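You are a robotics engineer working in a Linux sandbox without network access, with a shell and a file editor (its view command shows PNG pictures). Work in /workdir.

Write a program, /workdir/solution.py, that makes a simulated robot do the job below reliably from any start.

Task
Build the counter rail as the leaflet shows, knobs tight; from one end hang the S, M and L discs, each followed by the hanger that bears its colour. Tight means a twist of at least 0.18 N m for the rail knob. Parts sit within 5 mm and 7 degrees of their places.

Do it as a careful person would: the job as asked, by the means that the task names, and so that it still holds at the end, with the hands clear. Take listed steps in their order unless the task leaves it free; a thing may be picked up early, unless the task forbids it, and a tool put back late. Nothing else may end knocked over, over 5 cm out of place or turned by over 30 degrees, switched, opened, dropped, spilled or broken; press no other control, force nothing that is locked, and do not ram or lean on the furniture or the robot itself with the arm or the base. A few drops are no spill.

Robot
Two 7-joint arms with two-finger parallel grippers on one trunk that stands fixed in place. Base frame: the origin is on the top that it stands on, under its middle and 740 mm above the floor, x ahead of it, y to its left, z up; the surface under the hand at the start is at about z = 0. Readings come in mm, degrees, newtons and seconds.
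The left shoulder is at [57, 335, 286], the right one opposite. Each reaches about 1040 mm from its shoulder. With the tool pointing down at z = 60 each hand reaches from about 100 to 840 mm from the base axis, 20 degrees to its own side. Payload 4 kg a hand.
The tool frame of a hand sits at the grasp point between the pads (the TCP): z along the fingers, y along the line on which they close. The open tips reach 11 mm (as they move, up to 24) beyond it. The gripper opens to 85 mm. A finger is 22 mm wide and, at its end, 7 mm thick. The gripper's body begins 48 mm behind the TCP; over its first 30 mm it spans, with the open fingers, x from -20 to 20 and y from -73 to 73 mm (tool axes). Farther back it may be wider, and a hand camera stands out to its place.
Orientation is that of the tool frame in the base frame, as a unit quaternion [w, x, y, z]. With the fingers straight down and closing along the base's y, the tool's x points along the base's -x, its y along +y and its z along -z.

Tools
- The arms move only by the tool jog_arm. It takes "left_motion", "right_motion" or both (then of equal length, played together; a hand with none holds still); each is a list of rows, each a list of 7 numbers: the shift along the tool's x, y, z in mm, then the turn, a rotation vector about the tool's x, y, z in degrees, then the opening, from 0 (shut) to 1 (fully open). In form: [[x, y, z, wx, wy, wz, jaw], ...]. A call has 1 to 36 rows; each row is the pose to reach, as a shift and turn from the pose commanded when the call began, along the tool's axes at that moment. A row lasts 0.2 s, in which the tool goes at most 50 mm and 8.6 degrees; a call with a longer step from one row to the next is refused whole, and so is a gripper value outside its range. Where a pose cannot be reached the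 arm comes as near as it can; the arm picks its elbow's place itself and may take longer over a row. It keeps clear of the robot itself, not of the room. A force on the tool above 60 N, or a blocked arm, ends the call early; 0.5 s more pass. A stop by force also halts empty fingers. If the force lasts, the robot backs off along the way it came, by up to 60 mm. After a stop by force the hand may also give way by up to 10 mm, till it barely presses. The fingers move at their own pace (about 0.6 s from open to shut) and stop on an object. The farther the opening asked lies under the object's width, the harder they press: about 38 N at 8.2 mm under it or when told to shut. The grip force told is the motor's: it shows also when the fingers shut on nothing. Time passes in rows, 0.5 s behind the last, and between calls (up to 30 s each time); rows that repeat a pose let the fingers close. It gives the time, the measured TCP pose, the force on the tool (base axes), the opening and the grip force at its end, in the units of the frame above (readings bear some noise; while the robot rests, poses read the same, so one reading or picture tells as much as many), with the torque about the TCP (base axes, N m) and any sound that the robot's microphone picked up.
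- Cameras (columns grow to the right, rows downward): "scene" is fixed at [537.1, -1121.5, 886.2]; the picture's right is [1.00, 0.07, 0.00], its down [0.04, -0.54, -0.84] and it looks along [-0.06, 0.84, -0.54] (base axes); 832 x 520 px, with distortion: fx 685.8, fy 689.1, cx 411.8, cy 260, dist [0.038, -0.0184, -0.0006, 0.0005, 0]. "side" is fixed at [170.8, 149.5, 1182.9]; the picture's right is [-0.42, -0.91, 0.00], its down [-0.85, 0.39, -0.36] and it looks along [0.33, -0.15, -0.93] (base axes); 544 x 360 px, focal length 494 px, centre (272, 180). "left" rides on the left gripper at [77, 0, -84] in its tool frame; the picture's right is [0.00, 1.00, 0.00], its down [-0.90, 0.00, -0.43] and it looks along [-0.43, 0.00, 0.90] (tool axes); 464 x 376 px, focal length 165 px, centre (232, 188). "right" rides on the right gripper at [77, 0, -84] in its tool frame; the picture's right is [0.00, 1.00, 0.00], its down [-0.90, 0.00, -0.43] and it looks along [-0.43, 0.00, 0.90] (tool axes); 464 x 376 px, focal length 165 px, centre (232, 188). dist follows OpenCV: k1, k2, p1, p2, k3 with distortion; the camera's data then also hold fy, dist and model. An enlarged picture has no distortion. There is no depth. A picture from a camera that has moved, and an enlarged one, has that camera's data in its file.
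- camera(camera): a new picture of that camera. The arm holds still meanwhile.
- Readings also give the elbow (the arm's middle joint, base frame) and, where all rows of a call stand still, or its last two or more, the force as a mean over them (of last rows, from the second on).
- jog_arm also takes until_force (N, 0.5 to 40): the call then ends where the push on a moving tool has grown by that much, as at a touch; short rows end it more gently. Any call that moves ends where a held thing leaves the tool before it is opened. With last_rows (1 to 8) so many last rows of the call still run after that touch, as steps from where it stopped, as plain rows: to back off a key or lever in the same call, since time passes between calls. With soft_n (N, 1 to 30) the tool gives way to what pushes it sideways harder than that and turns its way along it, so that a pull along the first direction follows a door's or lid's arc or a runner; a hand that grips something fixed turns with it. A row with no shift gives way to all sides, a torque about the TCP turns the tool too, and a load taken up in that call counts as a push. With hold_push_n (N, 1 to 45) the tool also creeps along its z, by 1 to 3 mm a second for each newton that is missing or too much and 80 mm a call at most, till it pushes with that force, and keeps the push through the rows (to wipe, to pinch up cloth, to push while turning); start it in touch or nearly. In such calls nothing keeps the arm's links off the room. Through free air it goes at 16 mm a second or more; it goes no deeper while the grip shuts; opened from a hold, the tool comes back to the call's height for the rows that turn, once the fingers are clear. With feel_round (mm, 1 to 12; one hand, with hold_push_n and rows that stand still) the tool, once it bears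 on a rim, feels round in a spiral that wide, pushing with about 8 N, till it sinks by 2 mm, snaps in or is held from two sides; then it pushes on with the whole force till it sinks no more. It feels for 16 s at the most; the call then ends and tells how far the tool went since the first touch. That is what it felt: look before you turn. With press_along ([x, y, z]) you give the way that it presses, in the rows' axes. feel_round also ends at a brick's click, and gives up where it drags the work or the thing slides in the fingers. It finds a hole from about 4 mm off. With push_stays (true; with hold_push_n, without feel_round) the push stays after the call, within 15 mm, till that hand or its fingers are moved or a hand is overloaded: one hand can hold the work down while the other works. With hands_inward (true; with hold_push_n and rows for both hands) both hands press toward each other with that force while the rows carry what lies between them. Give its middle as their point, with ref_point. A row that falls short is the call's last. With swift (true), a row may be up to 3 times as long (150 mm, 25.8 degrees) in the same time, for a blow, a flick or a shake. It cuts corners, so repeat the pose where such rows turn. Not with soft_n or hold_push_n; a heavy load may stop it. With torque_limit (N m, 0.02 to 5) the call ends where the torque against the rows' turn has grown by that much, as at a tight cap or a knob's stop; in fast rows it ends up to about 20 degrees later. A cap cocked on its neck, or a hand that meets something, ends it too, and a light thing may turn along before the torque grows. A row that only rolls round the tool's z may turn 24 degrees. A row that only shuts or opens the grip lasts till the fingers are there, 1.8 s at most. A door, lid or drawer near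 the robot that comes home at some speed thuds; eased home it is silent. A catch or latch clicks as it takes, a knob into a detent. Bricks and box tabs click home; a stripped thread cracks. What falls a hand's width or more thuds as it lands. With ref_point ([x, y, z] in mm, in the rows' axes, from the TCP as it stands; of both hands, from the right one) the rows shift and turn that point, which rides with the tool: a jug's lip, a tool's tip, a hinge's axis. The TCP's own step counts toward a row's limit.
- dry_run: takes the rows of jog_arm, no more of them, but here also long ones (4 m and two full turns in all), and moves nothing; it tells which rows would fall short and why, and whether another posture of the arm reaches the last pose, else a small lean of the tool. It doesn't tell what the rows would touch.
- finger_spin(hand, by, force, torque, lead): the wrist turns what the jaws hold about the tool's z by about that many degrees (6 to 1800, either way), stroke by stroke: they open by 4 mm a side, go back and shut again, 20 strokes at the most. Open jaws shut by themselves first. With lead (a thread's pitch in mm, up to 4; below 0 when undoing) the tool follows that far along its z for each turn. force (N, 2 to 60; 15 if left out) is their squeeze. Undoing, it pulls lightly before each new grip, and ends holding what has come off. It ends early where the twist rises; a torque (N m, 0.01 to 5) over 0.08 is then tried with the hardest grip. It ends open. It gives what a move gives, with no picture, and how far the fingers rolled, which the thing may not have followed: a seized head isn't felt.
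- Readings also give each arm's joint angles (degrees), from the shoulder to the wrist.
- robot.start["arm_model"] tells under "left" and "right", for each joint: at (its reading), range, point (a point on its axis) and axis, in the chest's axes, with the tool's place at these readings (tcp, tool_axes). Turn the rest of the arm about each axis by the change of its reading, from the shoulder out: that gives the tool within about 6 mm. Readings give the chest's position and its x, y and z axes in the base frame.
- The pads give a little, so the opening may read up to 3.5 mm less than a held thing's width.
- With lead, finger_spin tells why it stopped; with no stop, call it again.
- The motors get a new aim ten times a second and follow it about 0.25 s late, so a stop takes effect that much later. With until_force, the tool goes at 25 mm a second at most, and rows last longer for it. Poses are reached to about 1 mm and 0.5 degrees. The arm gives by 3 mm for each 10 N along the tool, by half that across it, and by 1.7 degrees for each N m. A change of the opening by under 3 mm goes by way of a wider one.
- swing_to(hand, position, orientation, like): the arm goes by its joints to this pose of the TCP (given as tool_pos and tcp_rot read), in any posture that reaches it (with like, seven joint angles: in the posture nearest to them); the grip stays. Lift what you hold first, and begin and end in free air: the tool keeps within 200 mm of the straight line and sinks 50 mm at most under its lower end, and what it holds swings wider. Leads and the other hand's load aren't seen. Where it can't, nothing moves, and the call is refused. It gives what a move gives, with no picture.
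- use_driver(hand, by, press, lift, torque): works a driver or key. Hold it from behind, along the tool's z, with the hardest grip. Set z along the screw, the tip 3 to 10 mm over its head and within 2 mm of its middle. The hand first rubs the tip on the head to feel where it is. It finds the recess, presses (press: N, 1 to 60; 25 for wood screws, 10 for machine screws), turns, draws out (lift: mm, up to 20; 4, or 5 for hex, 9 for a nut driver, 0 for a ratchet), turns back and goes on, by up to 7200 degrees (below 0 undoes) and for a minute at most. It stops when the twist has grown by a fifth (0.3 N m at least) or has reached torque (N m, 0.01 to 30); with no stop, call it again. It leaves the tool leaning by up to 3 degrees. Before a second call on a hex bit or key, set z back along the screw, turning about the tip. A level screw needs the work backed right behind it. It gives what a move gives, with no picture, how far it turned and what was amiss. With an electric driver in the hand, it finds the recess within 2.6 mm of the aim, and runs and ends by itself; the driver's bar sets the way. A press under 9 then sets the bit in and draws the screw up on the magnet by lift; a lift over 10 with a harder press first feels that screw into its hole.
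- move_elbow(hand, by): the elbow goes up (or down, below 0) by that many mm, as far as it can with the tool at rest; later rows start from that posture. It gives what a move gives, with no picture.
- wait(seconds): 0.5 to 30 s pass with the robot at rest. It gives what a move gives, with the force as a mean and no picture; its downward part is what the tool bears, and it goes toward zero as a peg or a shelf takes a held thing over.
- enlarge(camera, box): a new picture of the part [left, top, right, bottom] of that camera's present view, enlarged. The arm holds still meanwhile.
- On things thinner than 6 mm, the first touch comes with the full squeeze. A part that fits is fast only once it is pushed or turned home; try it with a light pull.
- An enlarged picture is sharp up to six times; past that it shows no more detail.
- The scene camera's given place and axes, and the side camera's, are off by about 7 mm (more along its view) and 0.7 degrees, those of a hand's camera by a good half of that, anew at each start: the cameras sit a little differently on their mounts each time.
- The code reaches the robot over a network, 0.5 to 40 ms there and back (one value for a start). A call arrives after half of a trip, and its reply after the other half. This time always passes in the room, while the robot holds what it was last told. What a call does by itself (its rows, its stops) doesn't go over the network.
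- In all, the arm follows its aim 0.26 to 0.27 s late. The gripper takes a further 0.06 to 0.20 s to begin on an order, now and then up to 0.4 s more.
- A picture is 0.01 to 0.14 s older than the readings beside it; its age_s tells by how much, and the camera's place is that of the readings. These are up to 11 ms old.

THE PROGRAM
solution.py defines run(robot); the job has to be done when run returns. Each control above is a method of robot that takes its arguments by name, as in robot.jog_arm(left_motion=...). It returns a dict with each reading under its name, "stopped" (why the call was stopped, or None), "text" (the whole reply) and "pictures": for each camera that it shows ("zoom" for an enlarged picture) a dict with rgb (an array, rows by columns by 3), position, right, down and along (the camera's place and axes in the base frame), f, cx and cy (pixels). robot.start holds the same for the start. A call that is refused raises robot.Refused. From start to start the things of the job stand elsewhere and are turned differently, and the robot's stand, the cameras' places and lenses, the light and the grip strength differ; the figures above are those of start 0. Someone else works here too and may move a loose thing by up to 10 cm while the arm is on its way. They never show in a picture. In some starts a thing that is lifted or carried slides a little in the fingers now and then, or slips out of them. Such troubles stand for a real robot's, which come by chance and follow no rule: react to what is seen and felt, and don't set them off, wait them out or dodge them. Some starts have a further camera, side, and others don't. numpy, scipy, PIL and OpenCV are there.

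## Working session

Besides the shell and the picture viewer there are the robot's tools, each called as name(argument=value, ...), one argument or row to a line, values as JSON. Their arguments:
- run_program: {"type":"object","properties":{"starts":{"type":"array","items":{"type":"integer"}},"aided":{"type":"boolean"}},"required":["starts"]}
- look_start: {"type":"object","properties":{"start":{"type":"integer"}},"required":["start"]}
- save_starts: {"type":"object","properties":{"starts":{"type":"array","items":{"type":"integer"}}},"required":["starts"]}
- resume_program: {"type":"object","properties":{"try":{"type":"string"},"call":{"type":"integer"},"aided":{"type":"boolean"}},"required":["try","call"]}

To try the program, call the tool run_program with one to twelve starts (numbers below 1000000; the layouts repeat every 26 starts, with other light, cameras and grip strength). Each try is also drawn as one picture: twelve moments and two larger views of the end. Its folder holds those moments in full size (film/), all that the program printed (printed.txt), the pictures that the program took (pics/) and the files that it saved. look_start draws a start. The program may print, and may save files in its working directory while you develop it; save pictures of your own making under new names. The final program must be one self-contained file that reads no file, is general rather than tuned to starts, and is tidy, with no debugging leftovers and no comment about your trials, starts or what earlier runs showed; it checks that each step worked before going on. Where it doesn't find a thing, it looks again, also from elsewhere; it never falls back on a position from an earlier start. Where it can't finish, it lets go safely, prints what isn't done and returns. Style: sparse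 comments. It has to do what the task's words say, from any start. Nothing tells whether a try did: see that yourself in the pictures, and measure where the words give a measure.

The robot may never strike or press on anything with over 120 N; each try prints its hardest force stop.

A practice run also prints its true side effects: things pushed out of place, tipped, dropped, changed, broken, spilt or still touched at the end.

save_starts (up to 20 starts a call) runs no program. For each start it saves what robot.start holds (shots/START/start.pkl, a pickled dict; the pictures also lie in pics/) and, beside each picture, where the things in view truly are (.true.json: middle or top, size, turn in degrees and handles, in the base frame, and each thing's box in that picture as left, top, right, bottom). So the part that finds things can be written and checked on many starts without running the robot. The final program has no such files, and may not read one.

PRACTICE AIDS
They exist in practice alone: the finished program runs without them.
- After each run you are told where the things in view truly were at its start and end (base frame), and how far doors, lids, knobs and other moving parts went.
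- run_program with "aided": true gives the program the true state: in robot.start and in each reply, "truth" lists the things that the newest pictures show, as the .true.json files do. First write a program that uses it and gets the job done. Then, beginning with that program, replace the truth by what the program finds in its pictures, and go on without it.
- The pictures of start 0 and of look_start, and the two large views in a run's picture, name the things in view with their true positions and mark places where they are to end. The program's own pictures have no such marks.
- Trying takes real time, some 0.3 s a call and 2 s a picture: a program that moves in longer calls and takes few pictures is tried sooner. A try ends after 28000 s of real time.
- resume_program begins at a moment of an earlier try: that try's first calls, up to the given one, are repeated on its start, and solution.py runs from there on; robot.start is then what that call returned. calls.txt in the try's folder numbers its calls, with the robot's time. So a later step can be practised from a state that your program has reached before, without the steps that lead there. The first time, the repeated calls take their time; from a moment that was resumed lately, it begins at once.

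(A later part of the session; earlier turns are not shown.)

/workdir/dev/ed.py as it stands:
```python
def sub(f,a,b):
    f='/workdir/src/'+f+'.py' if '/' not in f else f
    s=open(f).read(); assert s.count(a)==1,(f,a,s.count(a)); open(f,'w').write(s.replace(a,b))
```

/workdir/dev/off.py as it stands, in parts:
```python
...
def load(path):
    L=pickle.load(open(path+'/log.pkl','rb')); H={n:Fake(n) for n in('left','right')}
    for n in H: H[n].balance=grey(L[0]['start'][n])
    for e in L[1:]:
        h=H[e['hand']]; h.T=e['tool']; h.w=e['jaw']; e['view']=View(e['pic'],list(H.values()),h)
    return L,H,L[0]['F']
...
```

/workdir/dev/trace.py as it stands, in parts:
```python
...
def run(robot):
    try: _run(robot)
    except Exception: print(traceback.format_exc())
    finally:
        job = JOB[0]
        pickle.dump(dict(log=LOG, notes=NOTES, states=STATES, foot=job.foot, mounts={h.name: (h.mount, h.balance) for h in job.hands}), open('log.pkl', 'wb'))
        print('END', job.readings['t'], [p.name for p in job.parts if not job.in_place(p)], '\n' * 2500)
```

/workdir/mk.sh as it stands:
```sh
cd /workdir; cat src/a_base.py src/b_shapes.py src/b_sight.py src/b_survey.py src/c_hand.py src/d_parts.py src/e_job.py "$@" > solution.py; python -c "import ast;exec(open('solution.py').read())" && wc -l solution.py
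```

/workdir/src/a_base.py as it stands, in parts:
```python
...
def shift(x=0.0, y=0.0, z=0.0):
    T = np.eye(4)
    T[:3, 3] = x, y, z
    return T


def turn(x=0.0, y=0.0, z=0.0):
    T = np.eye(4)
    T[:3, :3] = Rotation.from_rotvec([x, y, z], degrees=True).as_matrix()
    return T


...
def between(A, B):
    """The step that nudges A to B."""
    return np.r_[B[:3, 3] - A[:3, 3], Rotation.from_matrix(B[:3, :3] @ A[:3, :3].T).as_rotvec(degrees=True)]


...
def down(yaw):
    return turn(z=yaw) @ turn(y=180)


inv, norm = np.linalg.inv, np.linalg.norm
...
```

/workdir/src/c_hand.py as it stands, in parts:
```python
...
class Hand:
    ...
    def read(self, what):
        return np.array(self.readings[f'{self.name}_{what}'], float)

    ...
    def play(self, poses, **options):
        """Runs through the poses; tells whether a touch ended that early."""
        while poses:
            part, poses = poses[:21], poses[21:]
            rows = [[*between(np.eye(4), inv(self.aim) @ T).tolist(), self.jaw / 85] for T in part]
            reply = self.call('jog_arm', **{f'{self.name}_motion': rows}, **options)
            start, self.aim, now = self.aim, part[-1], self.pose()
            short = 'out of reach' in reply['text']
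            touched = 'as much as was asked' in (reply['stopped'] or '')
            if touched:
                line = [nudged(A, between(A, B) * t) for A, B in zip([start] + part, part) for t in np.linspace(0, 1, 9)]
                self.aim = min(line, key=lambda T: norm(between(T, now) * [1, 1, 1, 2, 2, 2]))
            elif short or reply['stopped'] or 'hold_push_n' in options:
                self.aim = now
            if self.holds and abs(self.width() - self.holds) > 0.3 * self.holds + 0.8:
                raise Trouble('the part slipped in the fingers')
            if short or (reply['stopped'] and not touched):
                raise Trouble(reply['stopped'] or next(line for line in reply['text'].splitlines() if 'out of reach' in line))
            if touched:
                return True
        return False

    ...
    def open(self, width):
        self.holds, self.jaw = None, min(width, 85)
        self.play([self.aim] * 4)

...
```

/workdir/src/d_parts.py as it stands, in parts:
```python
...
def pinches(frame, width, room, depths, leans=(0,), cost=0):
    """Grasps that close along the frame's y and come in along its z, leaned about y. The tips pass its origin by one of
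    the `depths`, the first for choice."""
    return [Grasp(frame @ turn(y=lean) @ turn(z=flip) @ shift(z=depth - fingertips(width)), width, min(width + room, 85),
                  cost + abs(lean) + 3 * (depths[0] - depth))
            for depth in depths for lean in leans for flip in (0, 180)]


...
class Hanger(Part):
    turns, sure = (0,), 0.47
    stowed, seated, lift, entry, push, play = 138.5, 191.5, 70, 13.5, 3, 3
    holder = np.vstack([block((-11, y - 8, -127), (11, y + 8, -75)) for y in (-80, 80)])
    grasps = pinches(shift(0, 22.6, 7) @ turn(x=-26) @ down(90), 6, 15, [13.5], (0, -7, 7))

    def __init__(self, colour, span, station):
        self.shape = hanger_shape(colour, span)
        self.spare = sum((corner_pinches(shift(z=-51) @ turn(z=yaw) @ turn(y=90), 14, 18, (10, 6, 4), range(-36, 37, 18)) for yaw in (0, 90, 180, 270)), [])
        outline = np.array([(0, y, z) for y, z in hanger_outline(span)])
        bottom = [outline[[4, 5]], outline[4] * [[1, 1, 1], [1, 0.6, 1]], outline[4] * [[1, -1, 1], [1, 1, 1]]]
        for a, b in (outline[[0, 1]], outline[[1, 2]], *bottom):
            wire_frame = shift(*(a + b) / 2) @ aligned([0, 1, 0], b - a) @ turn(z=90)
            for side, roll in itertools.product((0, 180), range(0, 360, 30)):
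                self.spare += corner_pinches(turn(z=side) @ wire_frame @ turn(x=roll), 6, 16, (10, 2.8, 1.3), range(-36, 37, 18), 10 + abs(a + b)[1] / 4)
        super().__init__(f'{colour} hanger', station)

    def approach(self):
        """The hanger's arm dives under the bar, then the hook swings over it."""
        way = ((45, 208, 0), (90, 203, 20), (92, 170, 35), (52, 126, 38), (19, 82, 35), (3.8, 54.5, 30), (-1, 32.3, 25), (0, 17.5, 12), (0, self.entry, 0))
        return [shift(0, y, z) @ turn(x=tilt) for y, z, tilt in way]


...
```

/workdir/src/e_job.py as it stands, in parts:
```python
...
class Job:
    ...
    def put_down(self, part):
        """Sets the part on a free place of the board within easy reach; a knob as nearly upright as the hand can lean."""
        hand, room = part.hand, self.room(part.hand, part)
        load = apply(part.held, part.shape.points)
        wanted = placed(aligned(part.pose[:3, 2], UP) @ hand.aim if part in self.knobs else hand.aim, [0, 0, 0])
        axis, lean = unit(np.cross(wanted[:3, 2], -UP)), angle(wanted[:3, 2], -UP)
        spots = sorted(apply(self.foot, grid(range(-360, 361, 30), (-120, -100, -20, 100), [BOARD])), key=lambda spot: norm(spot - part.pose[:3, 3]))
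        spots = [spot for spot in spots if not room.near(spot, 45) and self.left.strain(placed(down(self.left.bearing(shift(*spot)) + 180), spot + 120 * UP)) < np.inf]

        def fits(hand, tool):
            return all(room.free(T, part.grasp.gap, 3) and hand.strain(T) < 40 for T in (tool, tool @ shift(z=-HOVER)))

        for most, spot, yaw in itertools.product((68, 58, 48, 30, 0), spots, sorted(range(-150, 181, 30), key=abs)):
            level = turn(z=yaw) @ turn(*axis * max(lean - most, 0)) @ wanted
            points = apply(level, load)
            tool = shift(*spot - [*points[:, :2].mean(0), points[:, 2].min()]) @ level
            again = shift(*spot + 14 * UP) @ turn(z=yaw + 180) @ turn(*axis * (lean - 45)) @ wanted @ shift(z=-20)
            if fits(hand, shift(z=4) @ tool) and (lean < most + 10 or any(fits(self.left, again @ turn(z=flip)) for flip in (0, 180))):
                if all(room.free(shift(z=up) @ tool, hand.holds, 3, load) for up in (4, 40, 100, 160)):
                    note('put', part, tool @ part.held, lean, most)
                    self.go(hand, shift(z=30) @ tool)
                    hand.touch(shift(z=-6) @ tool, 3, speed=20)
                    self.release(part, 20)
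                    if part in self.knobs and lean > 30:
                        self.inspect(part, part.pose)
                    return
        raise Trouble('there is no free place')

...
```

```bash
cd /workdir; grep -v '^$' runs/024_start15/printed.txt | cut -c1-170 | head -90; python - <<'EOF'
import pickle
s=pickle.load(open('shots/0/start.pkl','rb'))
m=s['arm_model']
print(m['left']['range'], m['right']['range'])
EOF
```

```text
    60 seek    bar [  -0.  -130.5   28.8   -3.1   -0.     0. ] 0.67
    60 seek    first upright [369.8  80.1 190.1  -0.2   0.2   2.8] 0.60
    60 seek    second upright [279.8  79.9 190.8  -0.7   0.  179.6] 0.59
    60 seek    first knob [ 280.  -124.8   24.2   -0.2   -0.   114.3] 0.77
    60 seek    second knob [ 369.9 -124.9   23.8   -0.2   -0.2   65.6] 0.68
    60 seek    yellow disc [385.7 -19.6  46.8  -1.8  -0.2 179.6] 0.51
    60 seek    green disc [274.9 -19.9  47.5  -0.1  -0.2  -0.3] 0.43
    60 seek    red disc [330.  -19.6  47.1  -0.   -0.3  -0.4] 0.49
    60 letters None [('yellow', [1.23, 0.04, 0.92]), ('green', [0.11, 1.23, 0.12]), ('red', [0.53, 0.32, 2.09])]
    60 seek    yellow hanger [-334.1  -20.   138.9    0.     0.5   -0.1] 0.60
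    60 seek    green hanger [-389.2  -19.9  138.7   -0.     0.5    0. ] 0.62
    60 seek    red hanger [-279.2  -19.8  138.9   -0.1    0.5   -0. ] 0.68
    60 choose  first upright [ 279.9   79.9  185.  -126.6  127.5   -0.5] 0
   127 spot    first upright [280.2  80.  189.7   0.1   0.  -89.6] 0.72 pics 47-50
   132 spot    first upright [280.2  80.5 189.7   0.3   0.3 -89.6] 0.79 pics 51-52
   137 feel    first upright [279.8  79.5 230.6   0.2   0.1 -89.2] 0.70 pics 53-56
   148 feel    first upright [-190.     0.4  233.5   -0.2   -0.2  -90.4] 0.70 pics 57-60
   155 lower   first upright [-190.1   -0.6  195.1    0.1   -0.1  -89.9] 0 0.11
   160 spot    first upright [-189.9   -0.5  194.4    0.2    0.1  -90.3] 0.73 pics 61-64
   160 choose  second upright [ 369.8   80.1  184.3  130.1 -123.9    0. ] 0
   167 spot    second upright [370.   80.  190.    0.1  -0.  -89.2] 0.72 pics 65-68
   172 spot    second upright [370.   80.1 189.9   0.3   0.3 -89.3] 0.77 pics 69-70
   177 feel    second upright [370.7  78.5 231.2   0.    0.2 -89. ] 0.68 pics 71-74
   185 feel    second upright [189.7   0.4 233.3   0.1  -0.1 -89.7] 0.66 pics 75-78
   192 lower   second upright [190.1  -0.6 194.7   0.2  -0.  -89.7] 0 -0.27
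   196 spot    second upright [190.2  -0.6 194.4   0.2   0.1 -90.6] 0.72 pics 79-82
   196 choose  bar [  -0.  -130.    38.6  176.9    0.     0. ] 0
   204 spot    bar [  -0.2 -130.2   29.1   -0.1    0.2 -180. ] 0.76 pics 83-87
   209 spot    bar [  -0.3 -130.1   29.1    0.1    0.2 -180. ] 0.74 pics 88-89
   215 feel    bar [   0.1 -129.1   65.7   -0.1    0.5 -179.8] 0.76 pics 90-94
   224 feel    bar [  0.8  -0.5 242.7   0.1  -0.2 180. ] 0.68 pics 95-99
   231 lower   bar [  0.4  -1.3 204.9  -0.   -0.1 180. ] 0 -0.09
   236 spot    bar [  0.5  -1.  204.9   0.   -1.3 180. ] 0.73 pics 100-104
   236 choose  first knob [ 279.1 -122.8   39.5  147.3  -95.2   10.5] 8
   242 spot    first knob [ 279.8 -124.9   24.6    0.2   -0.1  114.2] 0.78 pics 105-106
   247 spot    first knob [ 279.9 -124.5   24.6    0.2   -0.1  114.2] 0.74 pics 107-107
   252 feel    first knob [ 280.2 -125.7   54.2    0.2   -0.1  114.2] 0.71 pics 108-109
   263 choose  first knob [ 220.3  -99.9   39.7 -151.    97.7    0.3] 0
   266 spot    first knob [220.3 -99.9  24.9   0.7  -0.4 114.2] 0.77 pics 110-111
   270 spot    first knob [220.2 -99.6  24.9   0.7  -0.4 114.2] 0.59 pics 112-112
   275 feel    first knob [ 221.2 -100.4   55.9    0.7   -0.3  114.2] 0.70 pics 113-114
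   285 feel    first knob [-189.5   -0.   248.4   -0.1    0.2 -125.8] 0.68 pics 115-116
   289 lower   first knob [-189.5   -0.8  235.2   -0.1    0.1 -125.8] 0 6.22
   358 spin    first knob [-189.1   -0.7  232.8   -0.7   -0.2 -115.2] strokes: 5
   418 spin    first knob [-187.7   -0.3  230.9   -0.4   -0.3 -114.9] strokes: 5
   468 spin    first knob [-190.3   -1.2  229.6   -0.4    0.3   80.8] stopped: the twist at the wrist rose to the torque asked for
   473 spot    first knob [-189.8   -0.1  229.    -0.1   -0.1   80.8] 0.74 pics 117-118
   473 choose  second knob [ 367.3 -121.4   38.7  152.4  -78.4   21.8] 16
   480 spot    second knob [ 369.7 -125.1   24.3   -0.4   -0.1  125.6] 0.74 pics 119-120
   484 spot    second knob [ 369.9 -124.9   24.2   -0.4   -0.1  125.6] 0.73 pics 121-121
   489 feel    second knob [ 369.8 -125.2   56.3   -0.4   -0.1  125.6] 0.70 pics 122-123
   503 choose  second knob [ 180.  -119.4   39.7 -143.2  108.7   -0.2] 0
   508 spot    second knob [ 180.1 -119.3   24.7    0.5    0.2  -74.4] 0.78 pics 124-125
   513 spot    second knob [ 179.8 -119.    24.7    0.5    0.2  -74.4] 0.60 pics 126-126
   518 feel    second knob [ 179.8 -119.2   54.6    0.5    0.2  -74.4] 0.67 pics 127-128
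   530 feel    second knob [190.4  -0.4 248.    0.   -0.  -86.1] 0.64 pics 129-130
   534 lower   second knob [190.   -1.  235.1  -0.   -0.1 -86.1] 0 6.07
   602 spin    second knob [190.1  -0.5 232.6   0.6  -0.8 -56.1] strokes: 5
   662 spin    second knob [188.8  -0.9 231.    0.1  -0.4 -56.4] strokes: 5
   712 spin    second knob [189.8  -1.  230.2  -0.9   0.8 133.3] stopped: the twist at the wrist rose to the torque asked for
   716 spot    second knob [189.6   0.1 228.9  -0.2   0.5 133.3] 0.75 pics 131-132
   716 choose  yellow disc [ 385.1  -16.2   80.1  124.3 -125.3    7.7] 6
   721 spot    yellow disc [385.2 -19.8  47.   -0.6  -0.1 179.9] 0.62 pics 133-134
   726 spot    yellow disc [385.2 -19.6  47.   -0.7  -0.1 179.9] 0.66 pics 135-135
   732 feel    yellow disc [386.4 -19.7  97.2  -1.   -0.3 179.6] 0.64 pics 136-137
   743 feel    yellow disc [-124.7   -0.8  262.5    0.1   -0.4  179.9] 0.69 pics 138-139
   751 lower   yellow disc [-124.6   -0.8  207.1   -0.3    0.1  179.9] 0 5.05
   756 spot    yellow disc [-124.9   -0.7  201.9   -0.4   -0.4  180. ] 0.68 pics 140-141
   756 choose  green disc [ 274.8  -19.8   80.9 -126.9  127.6   -0.3] 0
   762 spot    green disc [275.2 -20.   47.4   0.   -0.4  -0.2] 0.65 pics 142-143
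   767 spot    green disc [275.3 -19.8  47.4   0.   -0.3   0. ] 0.68 pics 144-144
   772 feel    green disc [274.9 -21.1  98.3   0.4  -0.4  -0.2] 0.64 pics 145-146
   782 feel    green disc [-24.6  -1.4 262.3  -0.3  -0.2  -0.5] 0.63 pics 147-148
   790 lower   green disc [-24.9  -1.4 207.2   0.2   0.1   0. ] 0 5.16
   794 spot    green disc [-25.1  -0.9 201.8   0.1  -0.3   0.1] 0.68 pics 149-150
   794 choose  red disc [ 329.8  -19.6   80.6 -126.7  127.5   -0.4] 0
   800 spot    red disc [330.2 -19.7  47.2   0.1  -0.2  -0.1] 0.64 pics 151-152
   805 spot    red disc [330.2 -19.6  47.2   0.1  -0.3  -0.2] 0.62 pics 153-153
   810 feel    red disc [331.3 -20.3  98.3   0.4  -0.4  -0.4] 0.62 pics 154-155
   819 feel    red disc [ 76.   -1.  262.1  -0.4  -0.2  -0.3] 0.65 pics 156-157
   828 lower   red disc [ 75.8  -0.  206.8   0.2   0.1   0.2] 0 4.80
   832 spot    red disc [ 75.4   0.  201.8   0.1  -0.2   0.4] 0.67 pics 158-159
   832 choose  yellow hanger [-333.9    7.1  155.3  112.7 -112.6   25.5] 0
   838 spot    yellow hanger [-332.5  -20.2  140.    -0.3    1.2   -0.1] 0.72 pics 160-163
   845 spot    yellow hanger [-332.3  -20.1  140.    -0.2    1.3   -0. ] 0.78 pics 164-165
   852 feel    yellow hanger [-332.6  -20.7  210.2   -0.5    1.1   -0.1] 0.71 pics 166-169
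   864 feel    yellow hanger [-74.3  44.3 397.    0.7   0.2  -0.3] 0.74 pics 170-173
   876 feel    yellow hanger [-74.6  18.4 273.8  34.8  -0.   -0.2] 0.66 pics 174-177
   891 lower   yellow hanger [-73.4  -1.7 191.8  -0.1  -0.1  -0. ] 0 0.22
   896 spot    yellow hanger [-73.5  -0.5 191.7   2.8   0.1  -0.1] 0.73 pics 178-181
[[-175.0, 175.0], [-126.0, 126.0], [-175.0, 175.0], [2.0, 145.0], [-175.0, 175.0], [-117.0, 117.0], [-175.0, 175.0]] [[-175.0, 175.0], [-126.0, 126.0], [-175.0, 175.0], [2.0, 145.0], [-175.0, 175.0], [-117.0, 117.0], [-175.0, 175.0]]
```

```bash
cd /workdir; cat > /tmp/e1.py <<'EOF'
exec(open('/workdir/dev/ed.py').read())
sub('d_parts','''    grasps = pinches(shift(0, 22.6, 7) @ turn(x=-26) @ down(90), 6, 15, [13.5], (0, -7, 7))''',
'''    grasps = sum((pinches(shift(0, 22.6, 7) @ turn(x=-26) @ down(90), 6, 15, [13.5], [lean], 3 * abs(lean)) for lean in (0, -7, 7)), [])''')
EOF
python /tmp/e1.py; sh mk.sh; (timeout 570 python dev/mock.py "[0,1,2,3,4]" 0 7 > /tmp/m1.txt 2>&1 &  timeout 570 python dev/mock.py "[5,7,8,10]" 0 8 > /tmp/m2.txt 2>&1; wait); cut -c1-260 /tmp/m1.txt /tmp/m2.txt
```

```text
1450 solution.py
0 0 first upright [ 316. -122.   19.] ok l16/20 > r16/35 > l16/28 3s 
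0 1 first upright [-80. -17.  49.] ok l16/45 1s 
0 2 first upright [-142.  111.   19.] ok r16/0 > l16/45 2s 
0 3 first upright [342. -73.  19.] ok l16/20 > r16/32 > l16/38 3s 
0 4 first upright [-5. 76. 19.] the first upright cannot be reached  1s 
0 5 first upright [351. -17.  19.] the first upright cannot be reached  1s 
0 6 first upright [234. -71.  19.] ok l16/0 > r16/60 > l16/45 3s 
1 0 second upright [97. 17. 49.] ok l16/45 1s 
1 1 second upright [ 11. 122.  19.] the second upright cannot be reached  1s 
1 2 second upright [355. -84.  19.] ok l16/20 > r16/81 > l16/75 4s 
1 3 second upright [-44. -69.  49.] ok l16/45 0s 
1 4 second upright [129. -81.  49.] ok r16/20 > l16/45 2s 
1 5 second upright [324. -89.  19.] ok l16/20 > r16/80 > l16/23 5s 
1 6 second upright [173. -71.  19.] the second upright cannot be reached  1s 
2 0 bar [-12. 105.  22.] ok r20/0 > l8/70 4s 
2 1 bar [44. 31. 52.] ok r20/0 > l8/70 3s 
2 2 bar [391. -82.  18.] the bar cannot be reached  1s 
2 3 bar [ 61. -27.  52.] ok r20/0 > l8/52 2s 
2 4 bar [-61.  71.  22.] the bar cannot be reached  0s 
2 5 bar [ 41. -26.  52.] ok r20/0 > l8/20 2s 
2 6 bar [ -10. -164.   22.] ok r20/0 > l8/52 2s 
3 0 first knob [-171.  103.   25.] ok l28/26 put96/30 l28/42 put48/68 l28/0 8s 
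3 1 first knob [239. -75.  25.] ok l28/10 put88/30 l28/42 put48/68 l28/0 6s 
3 2 first knob [259. 117.  25.] there is no free place l28/10 2s 
3 3 first knob [-207.   21.   55.] there is no free place l28/50 3s 
3 4 first knob [  53. -149.   25.] ok l28/60 put120/30 l28/42 put48/68 l28/0 8s 
3 5 first knob [214.  72.  25.] ok l28/28 put152/30 l28/42 put48/68 l28/0 6s 
3 6 first knob [ 263. -105.   25.] ok l28/12 put96/30 l28/42 put48/68 l28/0 5s 
4 0 second knob [ 13. 104.  25.] ok l28/10 put88/30 l28/42 put48/68 l28/0 6s 
4 1 second knob [-67. 105.  25.] ok l28/41 put80/30 l28/42 put48/68 l28/0 8s 
4 2 second knob [ 217. -153.   25.] ok l28/60 put120/30 l28/42 put48/68 l28/0 6s 
4 3 second knob [-77. 102.  25.] ok l28/43 put48/68 l28/0 3s 
4 4 second knob [53. 83. 25.] ok l28/24 put136/30 l28/42 put48/68 l28/0 6s 
4 5 second knob [ 238. -117.   25.] ok l28/21 put72/30 l28/42 put48/68 l28/0 5s 
4 6 second knob [-140.  119.   25.] ok l28/24 put136/30 l28/43 put48/68 l28/0 7s 
5 0 yellow disc [ 267. -109.   13.] ok l76/0 > r4/28 > l4/75 3s 
5 1 yellow disc [ 237. -126.   13.] ok l76/14 > r4/54 > l4/73 4s 
5 2 yellow disc [-220.  100.   13.] ok r76/0 > l4/71 2s 
5 3 yellow disc [ 242. -166.   13.] ok l76/14 > r4/53 > l4/75 5s 
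5 4 yellow disc [298. -86.  13.] ok l76/14 > r76/79 > l4/77 5s 
5 5 yellow disc [ 318. -136.   13.] ok l76/14 > r76/80 > l4/78 5s 
5 6 yellow disc [289. -95.  13.] ok l76/0 > r4/73 > l4/75 4s 
5 7 yellow disc [  12. -129.   13.] ok r76/0 > l4/71 2s 
7 0 red disc [  10. -175.   13.] ok r76/0 > l4/60 3s 
7 1 red disc [ 390. -128.   13.] ok l76/28 > r4/86 > l4/75 6s 
7 2 red disc [   6. -177.   13.] ok r76/0 > l4/71 3s 
7 3 red disc [193. -97.  13.] ok r76/14 > l4/39 4s 
7 4 red disc [ -24. -126.   13.] ok r76/0 > l4/71 2s 
7 5 red disc [ -51. -146.   13.] ok r76/0 > l4/71 2s 
7 6 red disc [378. -60.  13.] ok l76/14 > r4/80 > l4/75 3s 
7 7 red disc [ 235. -122.   13.] ok r76/28 > l4/61 3s 
8 0 yellow hanger [ 20. -11.  48.] ok r6/30 > l6/37 5s [(('right', 19, 129, 49, 708), 'from', [460.0, -474.0, 400.0, 57.0, 40.0, -98.0], 'to', [525.0, -78.0, 121.0, -22.0, 27.0, -99.0])]
8 1 yellow hanger [139.   7.  48.] ok r6/18 > l6/46 5s 
8 2 yellow hanger [129.  32.  48.] ok l6/35 > r6/36 > l6/71 6s 
8 3 yellow hanger [-143.    9.   48.] ok r6/30 > l6/59 4s [(('right', 13, 123, 116, 668), 'from', [460.0, -474.0, 400.0, 57.0, 40.0, -98.0], 'to', [305.0, -2.0, 121.0, -30.0, 2.0, -6.0])]
8 4 yellow hanger [102.  16.  48.] ok r6/35 > l6/64 3s 
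8 5 yellow hanger [173. -28.  48.] ok r6/30 > l6/56 2s 
8 6 yellow hanger [ 21. -44.  48.] ok r6/0 > l6/53 2s 
8 7 yellow hanger [ 15. -37.  48.] ok r6/0 > l6/52 3s 
10 0 red hanger [-30.   2.  48.] ok r6/35 > l6/79 3s [(('right', 29, 122, -4, 698), 'from', [460.0, -474.0, 400.0, 57.0, 40.0, -98.0], 'to', [370.0, 48.0, 127.0, -2.0, -43.0, -125.0])]
10 1 red hanger [-135.  -58.   48.] ok r6/0 > l6/75 3s 
10 2 red hanger [-275. -157.   18.] ok r6/0 > l6/52 3s 
10 3 red hanger [ 93. -66.  48.] ok r6/0 > l6/45 2s 
10 4 red hanger [122. -13.  48.] ok r6/0 > l6/45 3s 
10 5 red hanger [60. 14. 48.] ok r6/30 > l6/56 3s 
10 6 red hanger [-109.  -24.   48.] ok r6/30 > l6/34 3s 
10 7 red hanger [-71.  -6.  48.] ok r6/30 > l6/42 7s [(('right', 25, 132, -34, 705), 'from', [328.0, -6.0, 73.0, 7.0, -42.0, -156.0], 'to', [408.0, -0.0, 400.0, 85.0, -39.0, 58.0])]
```

```bash
cd /workdir; grep -rh "out of reach" runs/*/printed.txt runs/*/calls.txt 2>/dev/null | cut -c1-400 | sort | uniq | head -8; for s in 12 13 14 16 22; do echo == $s; grep -v '^$' runs/024_start$s/printed.txt | grep -v -E '^ +[0-9]+ (spot|feel|lower|choose|seek|spin|letters)' | cut -c1-200 | head -8; done
```

```text
!!! SHIFT large t 678.5 [-12.2  -4.3  -0.7] yaw 40.0 tilt 20 at [ 54.  46. 312.] w 5.9 right hand out of reach, approached as far as the arm can: row 4 (row 4: joint 6 at its end (1 is at the shoulder); short by 9.0 mm and 0.0 degrees)
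!!! SHIFT large t 683.9 [-12.7  -3.6  -1.1] yaw 40.0 tilt 19 at [ 55.  47. 312.] w 6.3 right hand out of reach, approached as far as the arm can: row 4 (row 4: joint 6 at its end (1 is at the shoulder); short by 3.0 mm and 0.0 degrees)
!!! SHIFT large t 689.2 [-7.6 -3.5 -2.8] yaw 42.0 tilt 24 at [ 49.  54. 322.] w 6.2 right hand out of reach, approached as far as the arm can: row 3 (row 3: joint 6 at its end (1 is at the shoulder); short by 7.0 mm and 0.0 degrees)
!!! SHIFT large t 690.7 [-3.4 -2.6 -3.1] yaw 40.0 tilt 20 at [ 54.  46. 312.] w 6.2 right hand out of reach, approached as far as the arm can: row 5 (row 5: joint 6 at its end (1 is at the shoulder); short by 4.0 mm and 0.0 degrees)
!!! SHIFT large t 703.0 [-13.   -2.9  -1. ] yaw 41.0 tilt 19 at [ 55.  50. 313.] w 5.8 right hand out of reach, approached as far as the arm can: row 5 (row 5: joint 6 at its end (1 is at the shoulder); short by 8.0 mm and 0.0 degrees)
!!! SHIFT large t 717.3 [-15.1  -6.   -1.6] yaw 38.0 tilt 16 at [ 52.  38. 305.] w 6.4 right hand out of reach, approached as far as the arm can: row 5 (row 5: joint 6 at its end (1 is at the shoulder); short by 3.0 mm and 0.0 degrees)
!!! SHIFT yellow t 581.6 [ 1.3 -0.7  2.5] yaw -26.0 tilt 90 at [ 63. 513.   6.] w 0.1 left hand out of reach, approached as far as the arm can: row 3 (row 3: joint 4 at its end (1 is at the shoulder); short by 5.0 mm and 0.0 degrees) | the left upper arm leant on something, up to 28 N | hardest press of base, trunk or arm so far: 41 N | stops so far: 3 | stopped in row 4 (left hand): the arm was b
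!!! SHORT [ 25.  70. 470.] right hand out of reach, approached as far as the arm can: row 11 (row 11: joint 6 at its end (1 is at the shoulder); short by 15.0 mm and 1.0 degrees)
== 12
second upright: the part slipped in the fingers
   219 still   first upright [-190.2    0.2  194.1    0.3   -0.3  -89.7] 0.64
   219 still   bar [   0.2 -130.5   29.    -2.7   -0.    -0. ] 0.64
   219 still   first knob [ 280.1 -125.3   25.     0.1   -0.3 -155.5] 0.74
   219 still   second knob [ 370.  -125.5   24.5   -0.6   -0.1  114. ] 0.72
   219 still   yellow disc [385.5 -19.9  46.8   0.1  -0.5  -0.2] 0.52
   219 still   green disc [275.3 -20.2  47.9  -0.8   0.1 179.9] 0.47
   219 still   red disc [329.1 -20.1  47.3  -0.1   1.5  -0. ] 0.43
== 13
bar: the part slipped in the fingers
   255 still   first upright [-190.2   -0.5  193.8    0.2   -0.2  -89.9] 0.61
   255 still   second upright [190.3  -0.1 194.4   0.5  -0.2 -90.4] 0.64
   255 still   first knob [ 280.1 -125.    24.5   -0.3   -0.1  113.8] 0.76
   255 still   second knob [ 370.1 -125.1   24.1    0.5   -0.3 -155.6] 0.71
   255 still   yellow disc [385.9 -19.8  46.7  -1.7  -0.2 179.8] 0.53
   255 still   green disc [275.3 -20.   47.5  -0.1  -0.4  -0. ] 0.41
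   255 still   red disc [330.1 -19.8  47.1   0.   -0.2  -0. ] 0.50
== 14
second upright: the second upright is not where it was
   252 still   first upright [-190.1   -0.1  193.9    0.2   -0.1  -90.2] 0.63
   252 still   bar [   0.  -130.5   29.1    0.1   -6.  -179.9] 0.62
   252 still   first knob [ 280.1 -125.    24.3   -0.2   -0.2   24.5] 0.76
   252 still   second knob [ 370.2 -125.1   23.9    0.1   -0.4  -65.2] 0.68
   252 still   yellow disc [386.  -19.7  46.6  -1.9  -0.2 179.8] 0.49
   252 still   green disc [275.6 -20.1  47.4  -0.   -0.9  -0. ] 0.43
   252 still   red disc [330.  -19.9  47.3  -0.    0.  179.9] 0.46
== 16
== 22
```

```bash
cd /workdir; cat > /tmp/e1.py <<'EOF'
exec(open('/workdir/dev/ed.py').read())
sub('c_hand','''            short = 'out of reach' in reply['text']
            touched = 'as much as was asked' in (reply['stopped'] or '')
''','''            touched = 'as much as was asked' in (reply['stopped'] or '')
            short = 'out of reach' in reply['text'] and norm(between(self.aim, now)) > 2
''')
sub('e_job','''        for most, spot, yaw in itertools.product((68, 58, 48, 30, 0), spots, sorted(range(-150, 181, 30), key=abs)):''',
'''        for picky, most, spot, yaw in itertools.product((True, False), (68, 58, 48, 30, 0), spots, sorted(range(-150, 181, 30), key=abs)):''')
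sub('e_job','''(lean < most + 10 or any(''','''(lean < most + 10 or not picky or any(''')
sub('/workdir/dev/trace.py','''        print('END', job.readings['t'],''','''        print('RSS', __import__('resource').getrusage(0).ru_maxrss // 1024, 'CPU', int(time.process_time()))
        print('END', job.readings['t'],''')
EOF
python /tmp/e1.py; sh mk.sh dev/trace.py; timeout 200 python dev/mock.py "[3]" 2 4 | cut -c1-200; du -sh runs; df -h . | tail -1
```

```text
1489 solution.py
3 2 first knob [259. 117.  25.] ok l28/10 put88/0 l28/27 put64/0 l28/42 put48/68 l28/0 11s 
3 3 first knob [-207.   21.   55.] ok l28/50 put88/0 l28/18 put72/30 l28/42 put48/68 l28/0 13s 
4.1G	runs
/dev/vda        252G  5.7G   76G   7% /
```

run_program(
  starts=[11,12,13,14,20,23],
  aided=true,
)

```text
start 11: the program ran to its end; ended at 1314 s after 730 calls; force stops 0; side effects: none; picture: runs/028_start11/film.png
truly, at the start (base frame, mm): rail upright middle [594.0, 255.0, 117.0], turned 45.0 degrees; rail upright middle [658.0, 318.0, 117.0], turned 45.0 degrees; notched bar middle [544.0, -92.0, 29.0], turned 45.0 degrees; yellow size disc middle [739.0, 258.0, 48.0], turned 45.0 degrees; small child hanger middle [230.0, -251.0, 86.0], turned 45.0 degrees; green size disc middle [661.0, 180.0, 48.0], turned 45.0 degrees; medium child hanger middle [191.0, -289.0, 86.0], turned 45.0 degrees; red size disc middle [700.0, 219.0, 48.0], turned 45.0 degrees; large child hanger middle [269.0, -212.0, 86.0], turned 45.0 degrees; rail knob middle [739.0, 110.0, 25.0], turned 45.0 degrees; rail knob middle [803.0, 173.0, 25.0], turned 45.0 degrees; rail foot middle [453.0, 0.0, 26.0], turned 45.0 degrees; rail board middle [467.0, -14.0, 32.0], turned 45.0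 degrees; rail leaflet middle [288.0, 245.0, 133.0], turned 41.0 degrees
truly, at the end (base frame, mm): rail upright middle [318.0, -134.0, 121.0], turned 43.0 degrees; rail upright middle [587.0, 134.0, 121.0], turned 43.0 degrees; notched bar middle [452.0, 0.0, 205.0], turned 45.0 degrees; yellow size disc middle [364.0, -88.0, 202.0], turned 45.0 degrees; small child hanger middle [398.0, -51.0, 139.0], turned 45.0 degrees; green size disc middle [435.0, -17.0, 202.0], turned 45.0 degrees; medium child hanger middle [469.0, 19.0, 139.0], turned 45.0 degrees; red size disc middle [506.0, 53.0, 202.0], turned 45.0 degrees; large child hanger middle [540.0, 91.0, 139.0], turned 45.0 degrees; rail knob middle [318.0, -134.0, 229.0], turned 134.0 degrees; rail knob middle [587.0, 134.0, 229.0], turned 170.0 degrees; rail leaflet middle [288.0, 245.0, 133.0], turned 41.0 degrees; rail foot middle [453.0, 0.0, 26.0], turned 45.0 degrees

start 12: the program ran to its end; ended at 1244 s after 701 calls; force stops 0; side effects: none; picture: runs/028_start12/film.png
truly, at the start (base frame, mm): rail upright middle [594.0, 254.0, 117.0], turned 45.0 degrees; rail upright middle [658.0, 318.0, 117.0], turned 45.0 degrees; notched bar middle [544.0, -92.0, 29.0], turned 45.0 degrees; yellow size disc middle [739.0, 258.0, 48.0], turned 45.0 degrees; small child hanger middle [230.0, -251.0, 86.0], turned 45.0 degrees; green size disc middle [661.0, 180.0, 48.0], turned 45.0 degrees; medium child hanger middle [191.0, -290.0, 86.0], turned 45.0 degrees; red size disc middle [700.0, 219.0, 48.0], turned 45.0 degrees; large child hanger middle [269.0, -212.0, 86.0], turned 45.0 degrees; rail knob middle [739.0, 109.0, 25.0], turned 45.0 degrees; rail knob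 middle [803.0, 173.0, 25.0], turned 45.0 degrees; rail foot middle [453.0, 0.0, 26.0], turned 45.0 degrees; rail board middle [467.0, -14.0, 32.0], turned 45.0 degrees
truly, at the end (base frame, mm): rail upright middle [319.0, -134.0, 121.0], turned 43.0 degrees; rail upright middle [587.0, 134.0, 121.0], turned 43.0 degrees; notched bar middle [453.0, 0.0, 205.0], turned 45.0 degrees; yellow size disc middle [364.0, -89.0, 202.0], turned 45.0 degrees; small child hanger middle [399.0, -53.0, 139.0], turned 45.0 degrees; green size disc middle [435.0, -17.0, 202.0], turned 45.0 degrees; medium child hanger middle [469.0, 18.0, 139.0], turned 45.0 degrees; red size disc middle [506.0, 54.0, 202.0], turned 44.0 degrees; large child hanger middle [543.0, 87.0, 139.0], turned 45.0 degrees; rail knob middle [319.0, -134.0, 229.0], turned 143.0 degrees; rail knob middle [587.0, 134.0, 229.0], turned 161.0 degrees; rail leaflet middle [285.0, 243.0, 133.0], turned 37.0 degrees; rail foot middle [453.0, 0.0, 26.0], turned 45.0 degrees

start 13: the program ran to its end; ended at 1135 s after 611 calls; force stops 0; side effects: none; picture: runs/028_start13/film.png
truly, at the start (base frame, mm): rail upright middle [629.0, 290.0, 117.0], turned 45.0 degrees; rail upright middle [693.0, 354.0, 117.0], turned 45.0 degrees; notched bar middle [580.0, -57.0, 29.0], turned 45.0 degrees; yellow size disc middle [774.0, 293.0, 48.0], turned 45.0 degrees; small child hanger middle [266.0, -215.0, 86.0], turned 45.0 degrees; green size disc middle [697.0, 216.0, 48.0], turned 45.0 degrees; medium child hanger middle [227.0, -254.0, 86.0], turned 45.0 degrees; red size disc middle [735.0, 255.0, 48.0], turned 45.0 degrees; large child hanger middle [304.0, -176.0, 86.0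], turned 45.0 degrees; rail knob middle [774.0, 145.0, 25.0], turned 45.0 degrees; rail knob middle [838.0, 209.0, 25.0], turned 45.0 degrees; rail foot middle [488.0, 35.0, 26.0], turned 45.0 degrees
truly, at the end (base frame, mm): rail upright middle [354.0, -99.0, 121.0], turned 44.0 degrees; rail upright middle [622.0, 170.0, 121.0], turned -47.0 degrees; notched bar middle [488.0, 36.0, 205.0], turned 45.0 degrees; yellow size disc middle [400.0, -53.0, 202.0], turned 45.0 degrees; small child hanger middle [433.0, -16.0, 139.0], turned 45.0 degrees; green size disc middle [470.0, 18.0, 202.0], turned 45.0 degrees; medium child hanger middle [508.0, 52.0, 139.0], turned 45.0 degrees; red size disc middle [541.0, 89.0, 202.0], turned 45.0 degrees; large child hanger middle [575.0, 125.0, 139.0], turned 45.0 degrees; rail knob middle [354.0, -99.0, 229.0], turned 129.0 degrees; rail knob middle [622.0, 170.0, 229.0], turned 106.0 degrees; rail leaflet middle [274.0, 203.0, 133.0], turned 44.0 degrees; rail foot middle [488.0, 35.0, 26.0], turned 45.0 degrees

start 14: the program ran to its end; ended at 1099 s after 592 calls; force stops 0; side effects: none; picture: runs/028_start14/film.png
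truly, at the start (base frame, mm): rail upright middle [629.0, 290.0, 117.0], turned 45.0 degrees; rail upright middle [693.0, 353.0, 117.0], turned 45.0 degrees; notched bar middle [580.0, -57.0, 29.0], turned 45.0 degrees; yellow size disc middle [774.0, 293.0, 48.0], turned 45.0 degrees; small child hanger middle [266.0, -215.0, 86.0], turned 45.0 degrees; green size disc middle [697.0, 216.0, 48.0], turned 45.0 degrees; medium child hanger middle [227.0, -254.0, 86.0], turned 45.0 degrees; red size disc middle [735.0, 254.0, 48.0], turned 45.0 degrees; large child hanger middle [304.0, -176.0, 86.0], turned 45.0 degrees; rail knob middle [774.0, 145.0, 25.0], turned 45.0 degrees; rail knob middle [838.0, 208.0, 25.0], turned 45.0 degrees; rail foot middle [488.0, 35.0, 26.0], turned 45.0 degrees; rail board middle [502.0, 21.0, 32.0], turned 45.0 degrees
truly, at the end (base frame, mm): rail upright middle [354.0, -99.0, 121.0], turned 44.0 degrees; rail upright middle [622.0, 170.0, 121.0], turned -47.0 degrees; notched bar middle [488.0, 35.0, 205.0], turned 45.0 degrees; yellow size disc middle [399.0, -54.0, 202.0], turned 45.0 degrees; small child hanger middle [433.0, -16.0, 139.0], turned 45.0 degrees; green size disc middle [471.0, 17.0, 202.0], turned 45.0 degrees; medium child hanger middle [505.0, 55.0, 139.0], turned 45.0 degrees; red size disc middle [541.0, 88.0, 202.0], turned 45.0 degrees; large child hanger middle [575.0, 124.0, 139.0], turned 45.0 degrees; rail knob middle [354.0, -99.0, 229.0], turned 139.0 degrees; rail knob middle [622.0, 170.0, 229.0], turned 105.0 degrees; rail leaflet middle [225.0, 172.0, 133.0], turned 43.0 degrees; rail foot middle [488.0, 35.0, 26.0], turned 45.0 degrees

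start 20: the program ran to its end; ended at 1079 s after 589 calls; force stops 0; side effects: none; picture: runs/028_start20/film.png
truly, at the start (base frame, mm): rail upright middle [594.0, 254.0, 117.0], turned 45.0 degrees; rail upright middle [658.0, 318.0, 117.0], turned 45.0 degrees; notched bar middle [544.0, -92.0, 29.0], turned 45.0 degrees; yellow size disc middle [739.0, 258.0, 48.0], turned 45.0 degrees; small child hanger middle [230.0, -251.0, 86.0], turned 45.0 degrees; green size disc middle [661.0, 180.0, 48.0], turned 45.0 degrees; medium child hanger middle [191.0, -290.0, 86.0], turned 45.0 degrees; red size disc middle [700.0, 219.0, 48.0], turned 45.0 degrees; large child hanger middle [269.0, -212.0, 86.0], turned 45.0 degrees; rail knob middle [739.0, 109.0, 25.0], turned 45.0 degrees; rail knob middle [803.0, 173.0, 25.0], turned 45.0 degrees; rail foot middle [453.0, 0.0, 26.0], turned 45.0 degrees; rail board middle [467.0, -14.0, 32.0], turned 45.0 degrees
truly, at the end (base frame, mm): rail upright middle [318.0, -134.0, 121.0], turned 43.0 degrees; rail upright middle [587.0, 134.0, 121.0], turned 43.0 degrees; notched bar middle [453.0, 0.0, 205.0], turned 45.0 degrees; yellow size disc middle [364.0, -89.0, 202.0], turned 45.0 degrees; small child hanger middle [399.0, -52.0, 139.0], turned 45.0 degrees; green size disc middle [435.0, -18.0, 202.0], turned 45.0 degrees; medium child hanger middle [469.0, 19.0, 139.0], turned 45.0 degrees; red size disc middle [506.0, 53.0, 202.0], turned 45.0 degrees; large child hanger middle [541.0, 88.0, 139.0], turned 45.0 degrees; rail knob middle [318.0, -135.0, 229.0], turned 141.0 degrees; rail knob middle [587.0, 134.0, 229.0], turned 159.0 degrees; rail leaflet middle [285.0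, 256.0, 133.0], turned 51.0 degrees; rail foot middle [453.0, 0.0, 26.0], turned 45.0 degrees
truly, parts that move: white sample box right side turns from 90 (shut) to 0 (open) degrees: 0 at the start, 0 to 0 on the way, 0 at the end; white sample box lid turns from 90 (shut) to 0 (open) degrees: 0 at the start, 0 to 0 on the way, 0 at the end; white sample box back wall turns from 90 (shut) to 0 (open) degrees: -0 at the start, -0 to -0 on the way, -0 at the end; white sample box inner wall turns from 90 (shut) to 0 (open) degrees: -0 at the start, -0 to -0 on the way, -0 at the end; white sample box front wall turns from 90 (shut) to 0 (open) degrees: -0 at the start, -0 to -0 on the way, -0 at the end; white sample box right front ear turns from 90 (shut) to 0 (open) degrees: -0 at the start, -0 to -0 on the way, -0 at the end; white sample box right lid wing turns from 90 (shut) to 0 (open) degrees: 0 at the start, 0 to 0 on the way, 0 at the end; white sample box right back ear turns from 90 (shut) to 0 (open) degrees: 0 at the start, 0 to 0 on the way, 0 at the end

start 23: the program ran to its end; ended at 1218 s after 692 calls; force stops 0; side effects: none; picture: runs/028_start23/film.png
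truly, at the start (base frame, mm): rail upright middle [629.0, 290.0, 117.0], turned 45.0 degrees; rail upright middle [693.0, 353.0, 117.0], turned 45.0 degrees; notched bar middle [580.0, -57.0, 29.0], turned 45.0 degrees; yellow size disc middle [774.0, 293.0, 48.0], turned 45.0 degrees; small child hanger middle [266.0, -215.0, 86.0], turned 45.0 degrees; green size disc middle [697.0, 216.0, 48.0], turned 45.0 degrees; medium child hanger middle [227.0, -254.0, 86.0], turned 45.0 degrees; red size disc middle [735.0, 254.0, 48.0], turned 45.0 degrees; large child hanger middle [304.0, -176.0, 86.0], turned 45.0 degrees; rail knob middle [774.0, 145.0, 25.0], turned 45.0 degrees; rail knob middle [838.0, 208.0, 25.0], turned 45.0 degrees; rail foot middle [488.0, 35.0, 26.0], turned 45.0 degrees; rail board middle [502.0, 21.0, 32.0], turned 45.0 degrees
truly, at the end (base frame, mm): rail upright middle [354.0, -99.0, 121.0], turned 44.0 degrees; rail upright middle [622.0, 170.0, 121.0], turned -47.0 degrees; notched bar middle [489.0, 36.0, 205.0], turned 45.0 degrees; yellow size disc middle [399.0, -54.0, 202.0], turned 46.0 degrees; small child hanger middle [434.0, -17.0, 139.0], turned 44.0 degrees; green size disc middle [470.0, 17.0, 202.0], turned 46.0 degrees; medium child hanger middle [504.0, 55.0, 139.0], turned 45.0 degrees; red size disc middle [541.0, 87.0, 202.0], turned 45.0 degrees; large child hanger middle [575.0, 125.0, 139.0], turned 45.0 degrees; rail knob middle [354.0, -99.0, 229.0], turned 143.0 degrees; rail knob middle [622.0, 170.0, 229.0], turned -116.0 degrees; rail leaflet middle [257.0, 217.0, 133.0], turned 45.0 degrees; rail foot middle [488.0, 35.0, 26.0], turned 45.0 degrees
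```

```bash
cd /workdir; for s in 11 12 13 14 20 23; do echo == $s; grep -v '^$' runs/028_start$s/printed.txt | grep -v -E '^ +[0-9]+ (spot|feel|lower|choose|seek|spin|letters|still)' | cut -c1-170 | head -30; done
```

```text
== 11
first knob: the first knob is not where it was
   316 guess   first knob [ 229.4 -139.5   24.3    0.1   -0.3 -107.3] 0.79
   375 inspect first knob [ 229.6 -139.5   25.2   -0.1    0.2  -45. ] 0.67 pics 146-149
   390 put     first knob [ 210.  -120.    24.8    0.1    0.1  -44.8] 7.99 68
   629 put     second knob [ 270.   -99.9   24.8   -0.1   -0.  -155.5] 16.00 68
green hanger: left hand out of reach, approached as far as the arm can: row 6 (row 6: the arm would meet the other arm; short by 4.0 mm and 0.0 degrees)
green hanger: left hand out of reach, approached as far as the arm can: row 6 (row 6: the arm would meet the other arm; short by 6.0 mm and 0.0 degrees)
green hanger: right hand out of reach, approached as far as the arm can: row 5 (row 5: joint 6 at its end (1 is at the shoulder); short by 9.0 mm and 6.0 degrees)
  1113 offer   green hanger right [ -0.1  -0.1 340.1 -70.4  84.4  14.7] [-15.3  38.6 402.1 -83.7 148.3 -44. ]
The rail is built and hung.
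RSS 308 CPU 298
END 1313.8 [] 
== 12
   276 put     first knob [ 270.1 -100.    24.8   -0.1    0.1  108.5] 8.01 68
   518 put     second knob [ 270.   -99.9   24.8   -0.1    0.  -155.7] 16.01 68
yellow hanger: the part slipped in the fingers
   952 guess   yellow hanger [-334.6    7.1  138.5    0.1   -0.    -0.2] 0.61
yellow hanger: left hand out of reach, approached as far as the arm can: row 2 (row 2: the arm would meet the other arm; short by 18.0 mm and 3.0 degrees)
  1191 touched red hanger [123.9  -1.1 215.   13.5   0.2  -0.3]
  1192 touched red hanger [124.6  -2.4 215.3  10.7   0.2  -0.2]
The rail is built and hung.
RSS 303 CPU 279
END 1244.1 [] 
== 13
   274 put     first knob [ 210.  -100.1   24.8   -0.2   -0.2   25. ] 8.00 68
   515 put     second knob [ 210.  -100.    24.8   -0.     0.1  -35.7] 16.01 68
  1019 touched green hanger [ 25.3  -1.6 214.2  13.5  -0.1  -0.1]
  1020 touched green hanger [ 25.8  -2.1 214.8   8.6   0.   -0.1]
The rail is built and hung.
RSS 295 CPU 229
END 1135.1 [] 
== 14
   272 put     first knob [ 209.9 -100.    24.8    0.2    0.2  -65.3] 7.89 68
   515 put     second knob [ 210.  -100.    24.8    0.1    0.1  -35.2] 16.01 68
The rail is built and hung.
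RSS 293 CPU 229
END 1098.7 [] 
== 20
   273 put     first knob [ 269.9 -100.    24.8   -0.1   -0.1  -72.6] 8.01 68
   511 put     second knob [ 270.  -100.1   24.8   -0.1    0.    24.3] 16.01 68
The rail is built and hung.
RSS 294 CPU 230
END 1079.1 [] 
== 23
   271 put     first knob [ 210.1 -100.    24.8   -0.2   -0.1  107.9] 8.00 68
   511 put     second knob [ 209.9 -100.    24.8    0.    -0.1  -90.3] 16.01 68
green hanger: the part slipped in the fingers
  1003 guess   green hanger [-263.2   29.4  127.6   -0.6   25.     2.3] 0.58
  1058 inspect green hanger [-262.8   29.4  126.8   -0.6   25.1    2.3] 0.63 pics 230-237
  1117 touched green hanger [ 25.6  -1.5 214.4  13.8  -0.2  -0.1]
  1118 touched green hanger [ 25.   -2.4 215.4   8.8   0.2   0.1]
The rail is built and hung.
RSS 312 CPU 292
END 1217.9 [] 
```

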